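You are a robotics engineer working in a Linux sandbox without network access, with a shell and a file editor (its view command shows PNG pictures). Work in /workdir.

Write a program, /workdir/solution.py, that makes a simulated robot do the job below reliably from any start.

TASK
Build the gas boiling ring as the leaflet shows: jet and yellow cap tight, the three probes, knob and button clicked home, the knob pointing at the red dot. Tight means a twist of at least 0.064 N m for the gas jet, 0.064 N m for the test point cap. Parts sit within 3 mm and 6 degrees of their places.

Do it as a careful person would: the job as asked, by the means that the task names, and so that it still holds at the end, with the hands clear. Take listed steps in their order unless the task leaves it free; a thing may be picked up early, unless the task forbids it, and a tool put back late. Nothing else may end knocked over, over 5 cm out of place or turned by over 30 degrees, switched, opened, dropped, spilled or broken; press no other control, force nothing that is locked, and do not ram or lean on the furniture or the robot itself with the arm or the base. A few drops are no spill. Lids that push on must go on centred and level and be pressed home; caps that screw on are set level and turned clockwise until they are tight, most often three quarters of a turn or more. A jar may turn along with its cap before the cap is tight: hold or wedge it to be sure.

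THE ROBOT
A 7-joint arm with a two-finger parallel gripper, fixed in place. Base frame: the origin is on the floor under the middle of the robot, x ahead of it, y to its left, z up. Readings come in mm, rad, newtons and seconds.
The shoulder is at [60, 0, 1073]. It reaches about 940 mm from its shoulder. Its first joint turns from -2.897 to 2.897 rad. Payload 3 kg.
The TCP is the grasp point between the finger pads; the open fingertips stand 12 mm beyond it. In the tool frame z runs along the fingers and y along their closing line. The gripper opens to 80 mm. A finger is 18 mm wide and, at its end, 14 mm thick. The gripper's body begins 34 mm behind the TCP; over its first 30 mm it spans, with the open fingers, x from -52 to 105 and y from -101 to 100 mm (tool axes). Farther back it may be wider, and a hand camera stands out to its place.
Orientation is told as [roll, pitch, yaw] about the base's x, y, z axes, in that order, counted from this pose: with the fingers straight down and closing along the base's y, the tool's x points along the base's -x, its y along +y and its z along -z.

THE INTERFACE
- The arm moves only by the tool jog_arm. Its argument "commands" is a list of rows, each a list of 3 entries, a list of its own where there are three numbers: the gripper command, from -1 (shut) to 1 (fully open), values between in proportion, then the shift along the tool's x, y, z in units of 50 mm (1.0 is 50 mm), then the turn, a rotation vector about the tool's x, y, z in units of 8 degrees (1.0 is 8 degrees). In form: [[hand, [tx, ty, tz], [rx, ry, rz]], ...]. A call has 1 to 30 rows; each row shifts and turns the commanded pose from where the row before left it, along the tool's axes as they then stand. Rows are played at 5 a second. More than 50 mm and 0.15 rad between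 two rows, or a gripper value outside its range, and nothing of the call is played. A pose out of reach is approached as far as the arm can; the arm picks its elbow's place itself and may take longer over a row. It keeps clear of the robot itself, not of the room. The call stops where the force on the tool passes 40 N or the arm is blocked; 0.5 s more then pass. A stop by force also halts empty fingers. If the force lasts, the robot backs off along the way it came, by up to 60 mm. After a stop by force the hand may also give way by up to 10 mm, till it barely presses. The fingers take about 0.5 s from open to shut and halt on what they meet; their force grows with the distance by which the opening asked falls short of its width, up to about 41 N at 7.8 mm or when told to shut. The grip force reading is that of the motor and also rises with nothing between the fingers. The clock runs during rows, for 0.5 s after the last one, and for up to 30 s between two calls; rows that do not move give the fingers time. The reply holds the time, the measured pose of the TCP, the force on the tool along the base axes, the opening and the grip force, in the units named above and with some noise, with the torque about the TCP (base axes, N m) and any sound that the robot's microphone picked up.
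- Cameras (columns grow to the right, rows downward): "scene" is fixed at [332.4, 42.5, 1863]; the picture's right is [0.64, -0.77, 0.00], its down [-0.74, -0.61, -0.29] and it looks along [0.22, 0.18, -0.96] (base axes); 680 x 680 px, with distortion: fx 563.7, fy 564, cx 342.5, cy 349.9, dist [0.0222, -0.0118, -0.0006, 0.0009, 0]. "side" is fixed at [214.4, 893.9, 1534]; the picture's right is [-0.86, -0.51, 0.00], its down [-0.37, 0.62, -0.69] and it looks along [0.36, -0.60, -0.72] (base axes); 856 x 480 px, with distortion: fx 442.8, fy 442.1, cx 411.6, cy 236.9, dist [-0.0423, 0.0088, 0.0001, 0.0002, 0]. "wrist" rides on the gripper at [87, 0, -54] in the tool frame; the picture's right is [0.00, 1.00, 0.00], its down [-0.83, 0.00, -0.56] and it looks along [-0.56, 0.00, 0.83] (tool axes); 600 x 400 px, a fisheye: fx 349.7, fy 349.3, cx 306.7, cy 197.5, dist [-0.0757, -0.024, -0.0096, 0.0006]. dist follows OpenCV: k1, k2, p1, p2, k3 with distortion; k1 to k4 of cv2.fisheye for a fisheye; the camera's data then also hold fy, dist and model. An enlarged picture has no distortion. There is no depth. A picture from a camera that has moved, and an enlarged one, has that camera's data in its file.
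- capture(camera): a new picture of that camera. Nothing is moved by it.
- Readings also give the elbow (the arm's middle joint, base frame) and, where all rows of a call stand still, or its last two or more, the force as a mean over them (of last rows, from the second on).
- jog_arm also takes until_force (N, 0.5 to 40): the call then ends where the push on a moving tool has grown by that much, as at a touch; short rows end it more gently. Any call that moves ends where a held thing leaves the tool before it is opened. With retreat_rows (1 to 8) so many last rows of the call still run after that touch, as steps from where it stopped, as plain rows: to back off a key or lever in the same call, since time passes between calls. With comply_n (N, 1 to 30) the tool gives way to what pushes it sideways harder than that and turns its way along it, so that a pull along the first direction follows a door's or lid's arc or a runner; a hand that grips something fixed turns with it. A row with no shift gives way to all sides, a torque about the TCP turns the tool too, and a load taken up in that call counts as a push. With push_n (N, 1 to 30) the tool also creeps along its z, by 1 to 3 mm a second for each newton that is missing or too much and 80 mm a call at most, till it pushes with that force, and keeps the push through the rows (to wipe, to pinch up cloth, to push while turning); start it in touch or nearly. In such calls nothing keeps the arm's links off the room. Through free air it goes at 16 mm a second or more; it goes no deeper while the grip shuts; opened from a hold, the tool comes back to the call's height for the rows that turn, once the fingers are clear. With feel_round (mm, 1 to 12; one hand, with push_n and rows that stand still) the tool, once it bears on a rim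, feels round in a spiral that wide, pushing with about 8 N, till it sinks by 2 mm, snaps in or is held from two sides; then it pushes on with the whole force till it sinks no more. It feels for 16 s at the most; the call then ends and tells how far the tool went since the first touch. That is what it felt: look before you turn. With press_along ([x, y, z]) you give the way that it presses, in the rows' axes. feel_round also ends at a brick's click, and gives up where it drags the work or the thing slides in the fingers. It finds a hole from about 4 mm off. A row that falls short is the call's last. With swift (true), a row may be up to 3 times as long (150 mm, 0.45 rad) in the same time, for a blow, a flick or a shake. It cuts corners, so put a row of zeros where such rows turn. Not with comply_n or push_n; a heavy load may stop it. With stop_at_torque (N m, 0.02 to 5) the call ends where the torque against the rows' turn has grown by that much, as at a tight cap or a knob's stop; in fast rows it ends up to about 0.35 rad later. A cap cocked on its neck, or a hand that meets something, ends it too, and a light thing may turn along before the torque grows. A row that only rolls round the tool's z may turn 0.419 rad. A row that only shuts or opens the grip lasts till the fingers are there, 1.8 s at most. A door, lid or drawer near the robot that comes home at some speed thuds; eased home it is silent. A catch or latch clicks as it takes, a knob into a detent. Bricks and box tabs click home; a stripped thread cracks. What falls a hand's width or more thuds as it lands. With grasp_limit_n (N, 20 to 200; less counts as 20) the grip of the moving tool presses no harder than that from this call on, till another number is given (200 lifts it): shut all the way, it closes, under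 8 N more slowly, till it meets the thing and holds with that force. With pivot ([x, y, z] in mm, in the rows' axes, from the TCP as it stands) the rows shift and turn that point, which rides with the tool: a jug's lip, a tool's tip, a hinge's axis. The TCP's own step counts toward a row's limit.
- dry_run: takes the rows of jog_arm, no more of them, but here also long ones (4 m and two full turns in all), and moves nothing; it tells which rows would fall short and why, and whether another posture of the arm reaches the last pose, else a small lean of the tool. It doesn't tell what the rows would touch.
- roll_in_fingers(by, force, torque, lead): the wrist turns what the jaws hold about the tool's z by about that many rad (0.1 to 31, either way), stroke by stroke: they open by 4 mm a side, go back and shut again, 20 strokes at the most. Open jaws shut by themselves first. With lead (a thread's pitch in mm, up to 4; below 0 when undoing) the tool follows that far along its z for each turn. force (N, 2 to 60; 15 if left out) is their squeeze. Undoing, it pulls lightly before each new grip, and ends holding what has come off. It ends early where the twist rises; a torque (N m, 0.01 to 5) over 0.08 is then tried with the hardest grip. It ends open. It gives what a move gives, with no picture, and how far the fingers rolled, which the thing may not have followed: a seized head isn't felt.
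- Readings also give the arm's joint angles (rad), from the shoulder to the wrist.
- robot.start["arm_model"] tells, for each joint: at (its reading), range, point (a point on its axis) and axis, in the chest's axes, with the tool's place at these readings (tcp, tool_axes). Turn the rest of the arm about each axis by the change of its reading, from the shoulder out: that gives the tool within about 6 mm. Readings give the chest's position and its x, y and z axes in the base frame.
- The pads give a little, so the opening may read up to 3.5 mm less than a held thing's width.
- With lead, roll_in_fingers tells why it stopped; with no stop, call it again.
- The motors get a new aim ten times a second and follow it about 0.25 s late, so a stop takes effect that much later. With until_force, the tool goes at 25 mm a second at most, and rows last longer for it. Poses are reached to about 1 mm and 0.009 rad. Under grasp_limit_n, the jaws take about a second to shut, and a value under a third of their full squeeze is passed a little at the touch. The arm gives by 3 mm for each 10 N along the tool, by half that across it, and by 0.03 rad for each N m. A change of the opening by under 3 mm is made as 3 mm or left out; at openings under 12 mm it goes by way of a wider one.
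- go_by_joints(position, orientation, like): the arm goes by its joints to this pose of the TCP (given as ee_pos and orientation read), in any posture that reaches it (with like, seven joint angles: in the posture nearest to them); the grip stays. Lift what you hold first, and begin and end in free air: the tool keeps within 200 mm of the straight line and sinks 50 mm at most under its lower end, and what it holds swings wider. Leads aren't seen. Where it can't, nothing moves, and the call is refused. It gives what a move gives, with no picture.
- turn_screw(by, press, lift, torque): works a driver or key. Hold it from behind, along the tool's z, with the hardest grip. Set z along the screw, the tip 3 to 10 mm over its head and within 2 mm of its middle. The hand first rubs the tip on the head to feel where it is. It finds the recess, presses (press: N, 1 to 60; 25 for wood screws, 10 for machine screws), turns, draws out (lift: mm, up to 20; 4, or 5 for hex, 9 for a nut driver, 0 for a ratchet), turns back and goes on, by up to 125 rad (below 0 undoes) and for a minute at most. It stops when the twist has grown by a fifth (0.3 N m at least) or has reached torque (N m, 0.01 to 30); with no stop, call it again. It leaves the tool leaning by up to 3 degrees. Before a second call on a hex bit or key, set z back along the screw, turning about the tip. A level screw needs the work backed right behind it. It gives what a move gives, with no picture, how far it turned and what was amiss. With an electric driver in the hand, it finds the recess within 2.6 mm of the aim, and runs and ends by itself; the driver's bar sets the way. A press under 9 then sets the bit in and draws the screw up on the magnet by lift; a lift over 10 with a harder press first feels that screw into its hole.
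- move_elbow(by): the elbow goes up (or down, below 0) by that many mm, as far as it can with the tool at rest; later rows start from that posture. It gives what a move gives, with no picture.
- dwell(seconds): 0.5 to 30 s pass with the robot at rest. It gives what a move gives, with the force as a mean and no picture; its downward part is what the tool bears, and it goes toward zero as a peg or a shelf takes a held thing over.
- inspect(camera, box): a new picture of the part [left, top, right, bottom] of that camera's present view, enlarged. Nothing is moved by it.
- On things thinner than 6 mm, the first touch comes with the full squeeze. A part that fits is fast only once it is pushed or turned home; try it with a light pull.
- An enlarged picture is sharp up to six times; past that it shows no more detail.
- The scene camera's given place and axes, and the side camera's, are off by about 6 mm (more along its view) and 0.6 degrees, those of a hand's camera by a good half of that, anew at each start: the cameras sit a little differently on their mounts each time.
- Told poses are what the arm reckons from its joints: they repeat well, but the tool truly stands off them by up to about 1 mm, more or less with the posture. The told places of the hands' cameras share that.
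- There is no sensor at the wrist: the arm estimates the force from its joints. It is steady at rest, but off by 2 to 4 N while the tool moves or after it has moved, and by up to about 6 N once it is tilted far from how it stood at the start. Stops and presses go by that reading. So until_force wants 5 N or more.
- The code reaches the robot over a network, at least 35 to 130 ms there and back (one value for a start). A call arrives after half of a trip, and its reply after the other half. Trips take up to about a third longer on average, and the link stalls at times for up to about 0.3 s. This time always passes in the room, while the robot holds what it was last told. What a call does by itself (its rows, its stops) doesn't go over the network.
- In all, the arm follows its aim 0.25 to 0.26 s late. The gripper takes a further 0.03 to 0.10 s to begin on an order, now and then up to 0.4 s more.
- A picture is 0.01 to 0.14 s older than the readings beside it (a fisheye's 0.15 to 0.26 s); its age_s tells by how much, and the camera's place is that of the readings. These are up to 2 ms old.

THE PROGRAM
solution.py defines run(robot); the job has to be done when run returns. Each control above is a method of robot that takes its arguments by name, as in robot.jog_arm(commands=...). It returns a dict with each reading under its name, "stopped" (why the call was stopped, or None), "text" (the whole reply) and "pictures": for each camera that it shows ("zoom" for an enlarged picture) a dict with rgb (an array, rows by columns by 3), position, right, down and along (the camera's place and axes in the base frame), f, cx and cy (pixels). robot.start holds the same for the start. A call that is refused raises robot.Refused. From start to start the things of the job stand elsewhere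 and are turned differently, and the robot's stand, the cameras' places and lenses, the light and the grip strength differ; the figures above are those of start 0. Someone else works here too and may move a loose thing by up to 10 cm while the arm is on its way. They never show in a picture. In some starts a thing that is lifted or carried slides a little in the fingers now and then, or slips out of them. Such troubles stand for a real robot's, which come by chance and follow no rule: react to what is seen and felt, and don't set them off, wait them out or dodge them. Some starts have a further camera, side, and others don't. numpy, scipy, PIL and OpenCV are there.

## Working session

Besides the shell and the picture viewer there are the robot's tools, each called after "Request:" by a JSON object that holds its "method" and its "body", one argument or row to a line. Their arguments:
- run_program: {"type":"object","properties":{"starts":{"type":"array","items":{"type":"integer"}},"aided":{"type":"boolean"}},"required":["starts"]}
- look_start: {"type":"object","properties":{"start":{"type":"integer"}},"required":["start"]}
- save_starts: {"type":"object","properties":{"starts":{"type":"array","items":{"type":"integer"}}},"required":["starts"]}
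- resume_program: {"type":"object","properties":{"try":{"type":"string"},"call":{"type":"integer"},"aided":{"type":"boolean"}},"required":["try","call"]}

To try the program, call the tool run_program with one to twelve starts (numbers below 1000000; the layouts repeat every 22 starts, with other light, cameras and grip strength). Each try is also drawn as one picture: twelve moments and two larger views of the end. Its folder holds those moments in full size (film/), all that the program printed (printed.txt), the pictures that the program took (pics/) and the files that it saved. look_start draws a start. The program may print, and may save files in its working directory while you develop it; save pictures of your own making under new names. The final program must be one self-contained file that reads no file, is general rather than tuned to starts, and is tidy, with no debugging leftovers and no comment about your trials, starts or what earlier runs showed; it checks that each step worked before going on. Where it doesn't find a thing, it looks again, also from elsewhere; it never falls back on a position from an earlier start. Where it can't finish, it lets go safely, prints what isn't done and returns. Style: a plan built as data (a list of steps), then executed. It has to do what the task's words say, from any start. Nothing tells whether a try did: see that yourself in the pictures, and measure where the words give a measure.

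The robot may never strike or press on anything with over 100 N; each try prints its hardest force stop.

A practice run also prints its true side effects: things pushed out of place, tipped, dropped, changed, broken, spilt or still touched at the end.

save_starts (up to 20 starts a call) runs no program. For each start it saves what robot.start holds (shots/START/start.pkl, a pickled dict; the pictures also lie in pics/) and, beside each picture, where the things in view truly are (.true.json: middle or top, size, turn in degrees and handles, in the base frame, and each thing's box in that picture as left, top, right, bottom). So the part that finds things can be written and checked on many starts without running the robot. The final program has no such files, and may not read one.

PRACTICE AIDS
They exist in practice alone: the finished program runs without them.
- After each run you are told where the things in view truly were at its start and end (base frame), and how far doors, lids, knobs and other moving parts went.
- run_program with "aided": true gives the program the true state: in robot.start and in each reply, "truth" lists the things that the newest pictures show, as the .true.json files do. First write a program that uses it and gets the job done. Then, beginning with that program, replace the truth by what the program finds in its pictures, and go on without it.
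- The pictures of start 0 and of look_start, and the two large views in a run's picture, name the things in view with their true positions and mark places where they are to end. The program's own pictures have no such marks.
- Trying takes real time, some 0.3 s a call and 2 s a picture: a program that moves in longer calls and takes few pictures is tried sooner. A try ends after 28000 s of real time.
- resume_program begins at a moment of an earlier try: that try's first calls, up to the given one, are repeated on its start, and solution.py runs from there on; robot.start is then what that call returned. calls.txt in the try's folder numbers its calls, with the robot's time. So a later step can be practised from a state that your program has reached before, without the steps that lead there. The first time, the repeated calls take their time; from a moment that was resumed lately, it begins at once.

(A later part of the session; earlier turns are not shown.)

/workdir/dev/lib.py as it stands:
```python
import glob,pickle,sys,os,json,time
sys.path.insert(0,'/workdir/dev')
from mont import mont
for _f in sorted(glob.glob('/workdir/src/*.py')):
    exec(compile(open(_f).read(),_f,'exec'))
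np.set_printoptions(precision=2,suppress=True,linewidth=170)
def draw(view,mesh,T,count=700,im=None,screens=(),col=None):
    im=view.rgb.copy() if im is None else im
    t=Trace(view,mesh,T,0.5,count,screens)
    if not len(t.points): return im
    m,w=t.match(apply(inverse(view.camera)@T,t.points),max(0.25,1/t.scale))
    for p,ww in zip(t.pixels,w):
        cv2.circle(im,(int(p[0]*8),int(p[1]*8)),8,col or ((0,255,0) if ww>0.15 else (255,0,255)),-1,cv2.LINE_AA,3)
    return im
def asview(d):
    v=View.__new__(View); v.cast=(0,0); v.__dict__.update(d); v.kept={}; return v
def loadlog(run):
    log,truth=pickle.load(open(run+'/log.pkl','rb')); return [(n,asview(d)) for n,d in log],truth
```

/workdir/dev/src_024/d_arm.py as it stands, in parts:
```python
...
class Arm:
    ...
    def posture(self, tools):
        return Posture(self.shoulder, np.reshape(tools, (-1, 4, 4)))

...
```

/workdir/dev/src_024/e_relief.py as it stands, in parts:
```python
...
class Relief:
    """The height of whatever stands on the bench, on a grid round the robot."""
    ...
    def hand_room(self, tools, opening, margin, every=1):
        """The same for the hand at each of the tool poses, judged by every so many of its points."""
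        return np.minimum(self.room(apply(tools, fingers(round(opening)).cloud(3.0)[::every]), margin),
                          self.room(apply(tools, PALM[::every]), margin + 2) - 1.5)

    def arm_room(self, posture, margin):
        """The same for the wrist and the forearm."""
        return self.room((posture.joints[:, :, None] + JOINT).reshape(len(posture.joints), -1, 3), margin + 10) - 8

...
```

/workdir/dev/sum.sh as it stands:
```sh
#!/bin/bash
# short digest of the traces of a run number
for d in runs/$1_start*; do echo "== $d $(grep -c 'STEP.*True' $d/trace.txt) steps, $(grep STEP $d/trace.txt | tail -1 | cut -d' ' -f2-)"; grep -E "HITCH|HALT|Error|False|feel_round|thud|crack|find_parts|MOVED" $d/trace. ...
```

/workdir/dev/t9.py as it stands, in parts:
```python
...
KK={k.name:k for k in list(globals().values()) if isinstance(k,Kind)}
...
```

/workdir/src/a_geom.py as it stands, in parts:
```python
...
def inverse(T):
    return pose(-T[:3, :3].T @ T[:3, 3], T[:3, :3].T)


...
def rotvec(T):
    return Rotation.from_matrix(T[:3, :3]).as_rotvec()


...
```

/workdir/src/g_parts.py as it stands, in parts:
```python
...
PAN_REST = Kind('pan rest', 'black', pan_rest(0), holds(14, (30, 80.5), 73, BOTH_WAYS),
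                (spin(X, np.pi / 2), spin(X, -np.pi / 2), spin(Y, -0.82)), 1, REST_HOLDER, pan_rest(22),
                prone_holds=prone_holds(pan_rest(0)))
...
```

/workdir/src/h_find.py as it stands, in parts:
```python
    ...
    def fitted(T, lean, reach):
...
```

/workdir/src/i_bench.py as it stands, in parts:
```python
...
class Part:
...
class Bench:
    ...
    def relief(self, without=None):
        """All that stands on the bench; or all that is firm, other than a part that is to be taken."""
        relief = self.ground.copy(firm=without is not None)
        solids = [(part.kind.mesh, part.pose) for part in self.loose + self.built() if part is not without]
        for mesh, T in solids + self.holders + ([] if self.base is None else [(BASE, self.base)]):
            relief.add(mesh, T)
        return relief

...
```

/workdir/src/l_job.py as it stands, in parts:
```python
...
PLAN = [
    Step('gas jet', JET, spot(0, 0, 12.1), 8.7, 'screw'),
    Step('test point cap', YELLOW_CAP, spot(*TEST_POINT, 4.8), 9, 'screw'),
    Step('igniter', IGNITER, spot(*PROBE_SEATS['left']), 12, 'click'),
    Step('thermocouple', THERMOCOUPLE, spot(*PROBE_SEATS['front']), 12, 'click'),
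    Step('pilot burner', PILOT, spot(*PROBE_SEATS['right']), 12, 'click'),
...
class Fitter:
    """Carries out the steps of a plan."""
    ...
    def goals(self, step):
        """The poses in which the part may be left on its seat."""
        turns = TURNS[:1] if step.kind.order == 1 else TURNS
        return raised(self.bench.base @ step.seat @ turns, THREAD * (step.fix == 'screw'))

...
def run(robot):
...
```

Request:
{"method": "run_program", "body": {
  "starts": [0,1,6,7],
  "aided": true
}}

```text
start 0: the program ran to its end; ended at 1248 s after 466 calls; force stops 0; side effects: none; picture: runs/028_start0/film.png
truly, at the start (base frame, mm): gas boiling ring middle [679.0, 238.0, 788.0], turned -96.0 degrees; spill ring middle [700.0, 573.0, 757.0], turned -87.0 degrees; burner body middle [473.0, 680.0, 767.0], turned -10.0 degrees; flame ring middle [546.0, 584.0, 757.0], turned -156.0 degrees; burner cap middle [505.0, 466.0, 756.0], turned 43.0 degrees; pan rest middle [749.0, 45.0, 787.0], turned 2.0 degrees; pan rest middle [751.0, -15.0, 787.0], turned 2.0 degrees; pan rest middle [753.0, -75.0, 787.0], turned 2.0 degrees; pan rest middle [754.0, -135.0, 787.0], turned 2.0 degrees; knob bezel middle [587.0, -238.0, 744.0], turned -38.0 degrees; gas jet middle [687.0, -148.0, 755.0], turned 91.0 degrees; igniter middle [653.0, -18.0, 774.0], turned -88.0 degrees; thermocouple middle [654.0, -73.0, 776.0], turned -88.0 degrees; pilot burner middle [651.0, 37.0, 773.0], turned -88.0 degrees; gas knob middle [509.0, -43.0, 762.0], turned 125.0 degrees; spark button middle [600.0, -99.0, 756.0], turned -88.0 degrees
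truly, at the end (base frame, mm): gas boiling ring middle [678.0, 238.0, 788.0], turned -96.0 degrees; spill ring middle [693.0, 237.0, 819.0], turned 24.0 degrees; burner body middle [693.0, 237.0, 832.0], turned -141.0 degrees; flame ring middle [693.0, 236.0, 856.0], turned -162.0 degrees; burner cap middle [693.0, 236.0, 868.0], turned 6.0 degrees; pan rest middle [749.0, 45.0, 787.0], turned 2.0 degrees; pan rest middle [751.0, -15.0, 787.0], turned 2.0 degrees; pan rest middle [742.0, 176.0, 849.0], turned -51.0 degrees; pan rest middle [754.0, -135.0, 787.0], turned 2.0 degrees; knob bezel middle [587.0, -238.0, 744.0], turned -38.0 degrees; gas jet middle [693.0, 236.0, 832.0], turned -170.0 degrees; igniter middle [697.0, 280.0, 837.0], turned 175.0 degrees; thermocouple middle [649.0, 241.0, 838.0], turned 174.0 degrees; pilot burner middle [689.0, 193.0, 835.0], turned 18.0 degrees; gas knob middle [509.0, -43.0, 762.0], turned 125.0 degrees; spark button middle [600.0, -99.0, 756.0], turned -88.0 degrees
pan rest 2: no hold takes the pan rest to its seat
pan rest 2: no hold takes the pan rest to its seat
pan rest 2: no hold takes the pan rest to its seat
pan rest 2: no hold takes the pan rest to its seat
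pan rest 2: no hold takes the pan rest to its seat
pan rest 2: no hold takes the pan rest to its seat
pan rest 2: no hold takes the pan rest to its seat
pan rest 2: no hold takes the pan rest to its seat
pan rest 2: no hold takes the pan rest to its seat
pan rest 2: no hold takes the pan rest to its seat
pan rest 2: no hold takes the pan rest to its seat
pan rest 2: no hold takes the pan rest to its seat
pan rest 2: no hold takes the pan rest to its seat
pan rest 2: no hold takes the pan rest to its seat
pan rest 2: no hold takes the pan rest to its seat
pan rest 2: no hold takes the pan rest to its seat
Not done: pan rest 2, pan rest 3, pan rest 4, knob bezel, gas knob, spark button

start 1: the program ran to its end; ended at 1068 s after 520 calls; force stops 0; side effects: none; picture: runs/028_start1/film.png
truly, at the start (base frame, mm): gas boiling ring middle [526.0, 307.0, 788.0], turned -85.0 degrees; spill ring middle [597.0, 595.0, 757.0], turned -90.0 degrees; burner body middle [365.0, 634.0, 762.0], turned -164.0 degrees; flame ring middle [445.0, 595.0, 757.0], turned -90.0 degrees; burner cap middle [408.0, 501.0, 756.0], turned 6.0 degrees; pan rest middle [633.0, 68.0, 787.0], turned 0.0 degrees; pan rest middle [632.0, 8.0, 787.0], turned 0.0 degrees; pan rest middle [632.0, -52.0, 787.0], turned 0.0 degrees; pan rest middle [632.0, -112.0, 787.0], turned 0.0 degrees; knob bezel middle [442.0, 37.0, 752.0], turned 56.0 degrees; gas jet middle [575.0, -195.0, 747.0], turned -24.0 degrees; igniter middle [534.0, 9.0, 774.0], turned -90.0 degrees; thermocouple middle [534.0, -46.0, 776.0], turned -90.0 degrees; pilot burner middle [534.0, 64.0, 773.0], turned -90.0 degrees; gas knob middle [375.0, -46.0, 760.0], turned 108.0 degrees; spark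 button middle [479.0, -71.0, 756.0], turned -90.0 degrees
truly, at the end (base frame, mm): gas boiling ring middle [525.0, 307.0, 788.0], turned -85.0 degrees; spill ring middle [540.0, 309.0, 819.0], turned 176.0 degrees; burner body middle [540.0, 309.0, 832.0], turned -141.0 degrees; flame ring middle [539.0, 309.0, 856.0], turned -78.0 degrees; burner cap middle [540.0, 309.0, 868.0], turned -40.0 degrees; pan rest middle [490.0, 249.0, 849.0], turned -130.0 degrees; pan rest middle [599.0, 259.0, 849.0], turned -40.0 degrees; pan rest middle [589.0, 368.0, 849.0], turned 50.0 degrees; pan rest middle [480.0, 358.0, 849.0], turned 140.0 degrees; knob bezel middle [403.0, 296.0, 814.0], turned 49.0 degrees; gas jet middle [540.0, 308.0, 832.0], turned 167.0 degrees; igniter middle [536.0, 352.0, 837.0], turned -176.0 degrees; thermocouple middle [496.0, 304.0, 838.0], turned -179.0 degrees; pilot burner middle [544.0, 265.0, 835.0], turned 25.0 degrees; gas knob middle [403.0, 296.0, 833.0], turned -83.0 degrees; spark button middle [411.0, 216.0, 822.0], turned -128.0 degrees
The boiling ring is built.

start 6: the program ran to its end; ended at 1010 s after 500 calls; force stops 0; side effects: none; picture: runs/028_start6/film.png
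truly, at the start (base frame, mm): gas boiling ring middle [578.0, 348.0, 788.0], turned -86.0 degrees; spill ring middle [604.0, 604.0, 757.0], turned -82.0 degrees; burner body middle [376.0, 649.0, 762.0], turned 80.0 degrees; flame ring middle [453.0, 643.0, 757.0], turned -94.0 degrees; burner cap middle [409.0, 535.0, 756.0], turned 110.0 degrees; pan rest middle [649.0, 116.0, 787.0], turned -9.0 degrees; pan rest middle [640.0, 56.0, 787.0], turned -9.0 degrees; pan rest middle [631.0, -3.0, 787.0], turned -9.0 degrees; pan rest middle [621.0, -62.0, 787.0], turned -9.0 degrees; knob bezel middle [442.0, 119.0, 752.0], turned 66.0 degrees; gas jet middle [520.0, -147.0, 747.0], turned -115.0 degrees; igniter middle [543.0, 72.0, 774.0], turned -99.0 degrees; thermocouple middle [534.0, 18.0, 776.0], turned -99.0 degrees; pilot burner middle [551.0, 126.0, 773.0], turned -99.0 degrees; gas knob middle [379.0, 43.0, 760.0], turned -120.0 degrees; spark button middle [476.0, 2.0, 756.0], turned -99.0 degrees
truly, at the end (base frame, mm): gas boiling ring middle [578.0, 347.0, 788.0], turned -86.0 degrees; spill ring middle [593.0, 349.0, 819.0], turned 142.0 degrees; burner body middle [593.0, 349.0, 832.0], turned 43.0 degrees; flame ring middle [593.0, 349.0, 856.0], turned -150.0 degrees; burner cap middle [593.0, 349.0, 868.0], turned 39.0 degrees; pan rest middle [542.0, 290.0, 849.0], turned -131.0 degrees; pan rest middle [644.0, 407.0, 849.0], turned 49.0 degrees; pan rest middle [651.0, 297.0, 849.0], turned -41.0 degrees; pan rest middle [534.0, 399.0, 849.0], turned 139.0 degrees; knob bezel middle [456.0, 339.0, 814.0], turned -12.0 degrees; gas jet middle [593.0, 348.0, 832.0], turned 54.0 degrees; igniter middle [590.0, 392.0, 837.0], turned -178.0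 degrees; thermocouple middle [549.0, 345.0, 838.0], turned -177.0 degrees; pilot burner middle [596.0, 305.0, 835.0], turned 25.0 degrees; gas knob middle [456.0, 339.0, 833.0], turned -85.0 degrees; spark button middle [462.0, 259.0, 822.0], turned -1.0 degrees
The boiling ring is built.

start 7: the program ran to its end; ended at 1098 s after 526 calls; force stops 0; side effects: none; picture: runs/028_start7/film.png
truly, at the start (base frame, mm): gas boiling ring middle [587.0, -243.0, 788.0], turned -139.0 degrees; spill ring middle [864.0, -57.0, 757.0], turned -137.0 degrees; burner body middle [788.0, 163.0, 767.0], turned 35.0 degrees; flame ring middle [712.0, 78.0, 757.0], turned 15.0 degrees; burner cap middle [619.0, -7.0, 756.0], turned -178.0 degrees; pan rest middle [527.0, -473.0, 787.0], turned -42.0 degrees; pan rest middle [486.0, -517.0, 787.0], turned -42.0 degrees; pan rest middle [446.0, -562.0, 787.0], turned -42.0 degrees; pan rest middle [406.0, -606.0, 787.0], turned -42.0 degrees; knob bezel middle [391.0, -328.0, 752.0], turned -149.0 degrees; gas jet middle [295.0, -549.0, 755.0], turned -11.0 degrees; igniter middle [414.0, -451.0, 774.0], turned -132.0 degrees; thermocouple middle [377.0, -492.0, 776.0], turned -132.0 degrees; pilot burner middle [450.0, -410.0, 773.0], turned -132.0 degrees; gas knob middle [285.0, -428.0, 762.0], turned 103.0 degrees; spark button middle [312.0, -483.0, 756.0], turned 85.0 degrees
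truly, at the end (base frame, mm): gas boiling ring middle [586.0, -243.0, 788.0], turned -139.0 degrees; spill ring middle [597.0, -255.0, 819.0], turned -71.0 degrees; burner body middle [596.0, -255.0, 832.0], turned -43.0 degrees; flame ring middle [596.0, -255.0, 856.0], turned -40.0 degrees; burner cap middle [596.0, -255.0, 868.0], turned -177.0 degrees; pan rest middle [519.0, -249.0, 849.0], turned 176.0 degrees; pan rest middle [674.0, -260.0, 849.0], turned -4.0 degrees; pan rest middle [591.0, -332.0, 849.0], turned -94.0 degrees; pan rest middle [602.0, -177.0, 849.0], turned 86.0 degrees; knob bezel middle [507.0, -151.0, 814.0], turned 140.0 degrees; gas jet middle [596.0, -255.0, 832.0], turned 144.0 degrees; igniter middle [630.0, -226.0, 837.0], turned -84.0 degrees; thermocouple middle [567.0, -221.0, 838.0], turned -65.0 degrees; pilot burner middle [563.0, -283.0, 835.0], turned -47.0 degrees; gas knob middle [507.0, -151.0, 833.0], turned -139.0 degrees; spark button middle [446.0, -203.0, 822.0], turned 8.0 degrees
The boiling ring is built.
```

```bash
cd /workdir; dev/sum.sh 028 12 150; grep -n "STEP pan rest 1" -A12 runs/028_start0/trace.txt | cut -c1-150
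```

```text
== runs/028_start0 10 steps, STEP pan rest 2 False clock 1230 real 1441
[26] find_parts 79s wanted 16 found 17
[46]   HALT [ 525.9 -127.9  756.4] [-0. -1.  0.]
[368] HITCH no hold takes the pan rest to its seat
[376] HITCH no hold takes the pan rest to its seat
[382] HITCH no hold takes the pan rest to its seat
[388] HITCH no hold takes the pan rest to its seat
[395] HITCH no hold takes the pan rest to its seat
[401] HITCH no hold takes the pan rest to its seat
[407] HITCH no hold takes the pan rest to its seat
[413] HITCH no hold takes the pan rest to its seat
[419] HITCH no hold takes the pan rest to its seat
[425] HITCH no hold takes the pan rest to its seat
== runs/028_start1 16 steps, STEP spark button True clock 1061 real 1503
[27] find_parts 76s wanted 16 found 16
[36]   HALT [554.1 219.1 810.7] [0. 0. 1.]
== runs/028_start6 16 steps, STEP spark button True clock 1003 real 1220
[25] find_parts 83s wanted 16 found 18
[87]     jog_arm {'push_n': 8, 'feel_round': 4} [450.6, 417.7, 833.4] F [0.1, 0.7, -0.8] w 16.6 ['stopped in row 12: it sank and bears again, or is he
[461]     jog_arm {'push_n': 8, 'feel_round': 4} [455.6, 338.4, 847.5] F [-0.2, -0.6, 0.0] w 11.2 ['stopped in row 10: it sank and bears again, or is 
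[490]     jog_arm {'push_n': 8, 'feel_round': 4} [461.0, 258.9, 831.6] F [-2.2, 0.0, -3.6] w 16.9 ['stopped in row 12: it sank and bears again, or is 
== runs/028_start7 16 steps, STEP spark button True clock 1092 real 1281
[28] find_parts 78s wanted 16 found 16
[32]   HALT [ 641.2 -184.2  819.3] [0.7 0.7 0. ]
[483]     jog_arm {'push_n': 8, 'feel_round': 4} [507.6, -151.8, 847.4] F [-2.7, 1.0, 1.9] w 11.2 ['stopped in row 12: it sank and bears again, or is 
222:[366] STEP pan rest 1 True clock 833 real 970
223-[368]   refine pan rest True 0.54 at [749.   45.6 787. ] tilt 2 err [ 0.   0.6 -0. ] truetilt 2
224-[368]   plan none
225-[368]   plan none
226-[368] HITCH no hold takes the pan rest to its seat
227-[370]   RECOVERED False
228-[372]      base 0.42 [0.1 0.  0. ]
229-[372]   seat pan rest 1 [ 0.7 -2.3  4.7] [-1.9 -1.2 -0.2] 0.43
230-[374]   seat pan rest 1 [ 0.9 -0.8 -0.9] [-0.2 -2.4 -0.1] 0.54
231-[374]   seat burner cap [ 0.1 -0.3 -0.9] [-0.9  0.9  1.1] 0.52
232-[374]   seat spill ring [-1.1 -0.4 -1. ] [-0.2  0.4  1.6] 0.52
233-[374]   REVIEWED ['pan rest 2', 'pan rest 3', 'pan rest 4']
234-[376]   refine pan rest True 0.60 at [749.8  46.1 786.8] tilt 3 err [ 0.8  1.1 -0.2] truetilt 2
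```

```bash
cd /workdir && cat > dev/t21.py <<'EOF'
from t9 import *
def load(run):
    n=int(run.split('start')[1]); d=pickle.load(open(run+'/bench.pkl','rb'))
    class R: start=pickle.load(open(f'shots/{n%22}/start.pkl','rb'))
    F=Fitter(R,PLAN); b=F.bench; b.base,b.leaflet=d['base'],d['leaflet']; b.ground=Relief(d['floor']); b.ground.heights=d['heights'].astype(np.float32)
    b.loose=[Part(KK[k],T,1) for k,T in d['loose']]; b.holders=[(p.kind.holder,p.pose) for p in b.loose if p.kind.holder]
    return F
if __name__=='__main__':
    F=load('runs/028_start0'); b=F.bench; h=F.hand
    print([ (inverse(b.base)@L)[:3,3] for L in b.leaflet],[np.degrees(rotvec(inverse(b.base)@L)) for L in b.leaflet])
    for s in PLAN[:10]: b.fitted[s]=s.seat
    b.loose=[p for p in b.loose if p.kind is PAN_REST]
    R=b.relief(); G=F.goals(PLAN[10])
    for hold in PAN_REST.holds:
        if abs(hold.at[2,3]-73)<0.1:
            t=G@hold.at; P=h.arm.posture(t)
            print(t[0,:3,0],t[0,:3,2],'strain',P.strain,'roll',P.roll,'arm',R.arm_room(P,2),'hand',R.hand_room(t,23,2))
EOF
python dev/t21.py; python dev/show.py runs/028_start0 base 2 700
```

```text
[array([-67.8 , 189.74, -69.84])] [array([-0.01,  0.03,  5.28])]
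[-0.44 -0.36 -0.82] [ 0.63  0.52 -0.57] strain [0.92] roll [0.76] arm [6.78] hand [-49.75]
[ 0.44  0.36 -0.82] [-0.63 -0.52 -0.57] strain [inf] roll [-3.42] arm [77.25] hand [34.33]
[-0.55 -0.45 -0.71] [ 0.55  0.45 -0.71] strain [0.48] roll [-1.53] arm [82.29] hand [-32.72]
[ 0.55  0.45 -0.71] [-0.55 -0.45 -0.71] strain [inf] roll [-3.41] arm [134.9] hand [34.02]
[-0.63 -0.52 -0.57] [ 0.44  0.36 -0.82] strain [0.08] roll [-0.88] arm [86.36] hand [-14.45]
[ 0.63  0.52 -0.57] [-0.44 -0.36 -0.82] strain [inf] roll [-3.4] arm [187.86] hand [34.11]
[-0.7  -0.57 -0.42] [ 0.33  0.27 -0.91] strain [0.01] roll [-0.52] arm [101.28] hand [4.54]
[ 0.7   0.57 -0.42] [-0.33 -0.27 -0.91] strain [inf] roll [-3.4] arm [174.65] hand [34.21]
[-0.75 -0.61 -0.26] [ 0.2   0.16 -0.97] strain [0.] roll [-0.37] arm [113.44] hand [23.55]
[ 0.75  0.61 -0.26] [-0.2  -0.16 -0.97] strain [inf] roll [-3.4] arm [172.44] hand [34.4]
[-0.77 -0.63  0.  ] [ 0. -0. -1.] strain [0.39] roll [-0.28] arm [132.15] hand [35.4]
[ 0.77  0.63 -0.  ] [ 0. -0. -1.] strain [1.14] roll [-3.42] arm [132.15] hand [35.4]
[-0.75 -0.61  0.26] [-0.2  -0.16 -0.97] strain [inf] roll [-0.26] arm [172.44] hand [34.4]
[0.75 0.61 0.26] [ 0.2   0.16 -0.97] strain [inf] roll [-3.51] arm [113.44] hand [34.4]
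[-0.7  -0.57  0.42] [-0.33 -0.27 -0.91] strain [inf] roll [-0.25] arm [174.65] hand [34.21]
[0.7  0.57 0.42] [ 0.33  0.27 -0.91] strain [inf] roll [-3.66] arm [101.28] hand [34.21]
[-0.63 -0.52  0.57] [-0.44 -0.36 -0.82] strain [inf] roll [-0.26] arm [187.86] hand [34.11]
[0.63 0.52 0.57] [ 0.44  0.36 -0.82] strain [inf] roll [2.26] arm [86.36] hand [27.67]
[-0.55 -0.45  0.71] [-0.55 -0.45 -0.71] strain [inf] roll [-0.27] arm [134.9] hand [34.02]
[0.55 0.45 0.71] [ 0.55  0.45 -0.71] strain [0.71] roll [1.61] arm [82.29] hand [11.4]
[-0.44 -0.36  0.82] [-0.63 -0.52 -0.57] strain [inf] roll [-0.28] arm [77.25] hand [34.33]
[0.44 0.36 0.82] [ 0.63  0.52 -0.57] strain [0.92] roll [-2.38] arm [6.78] hand [-0.38]
```

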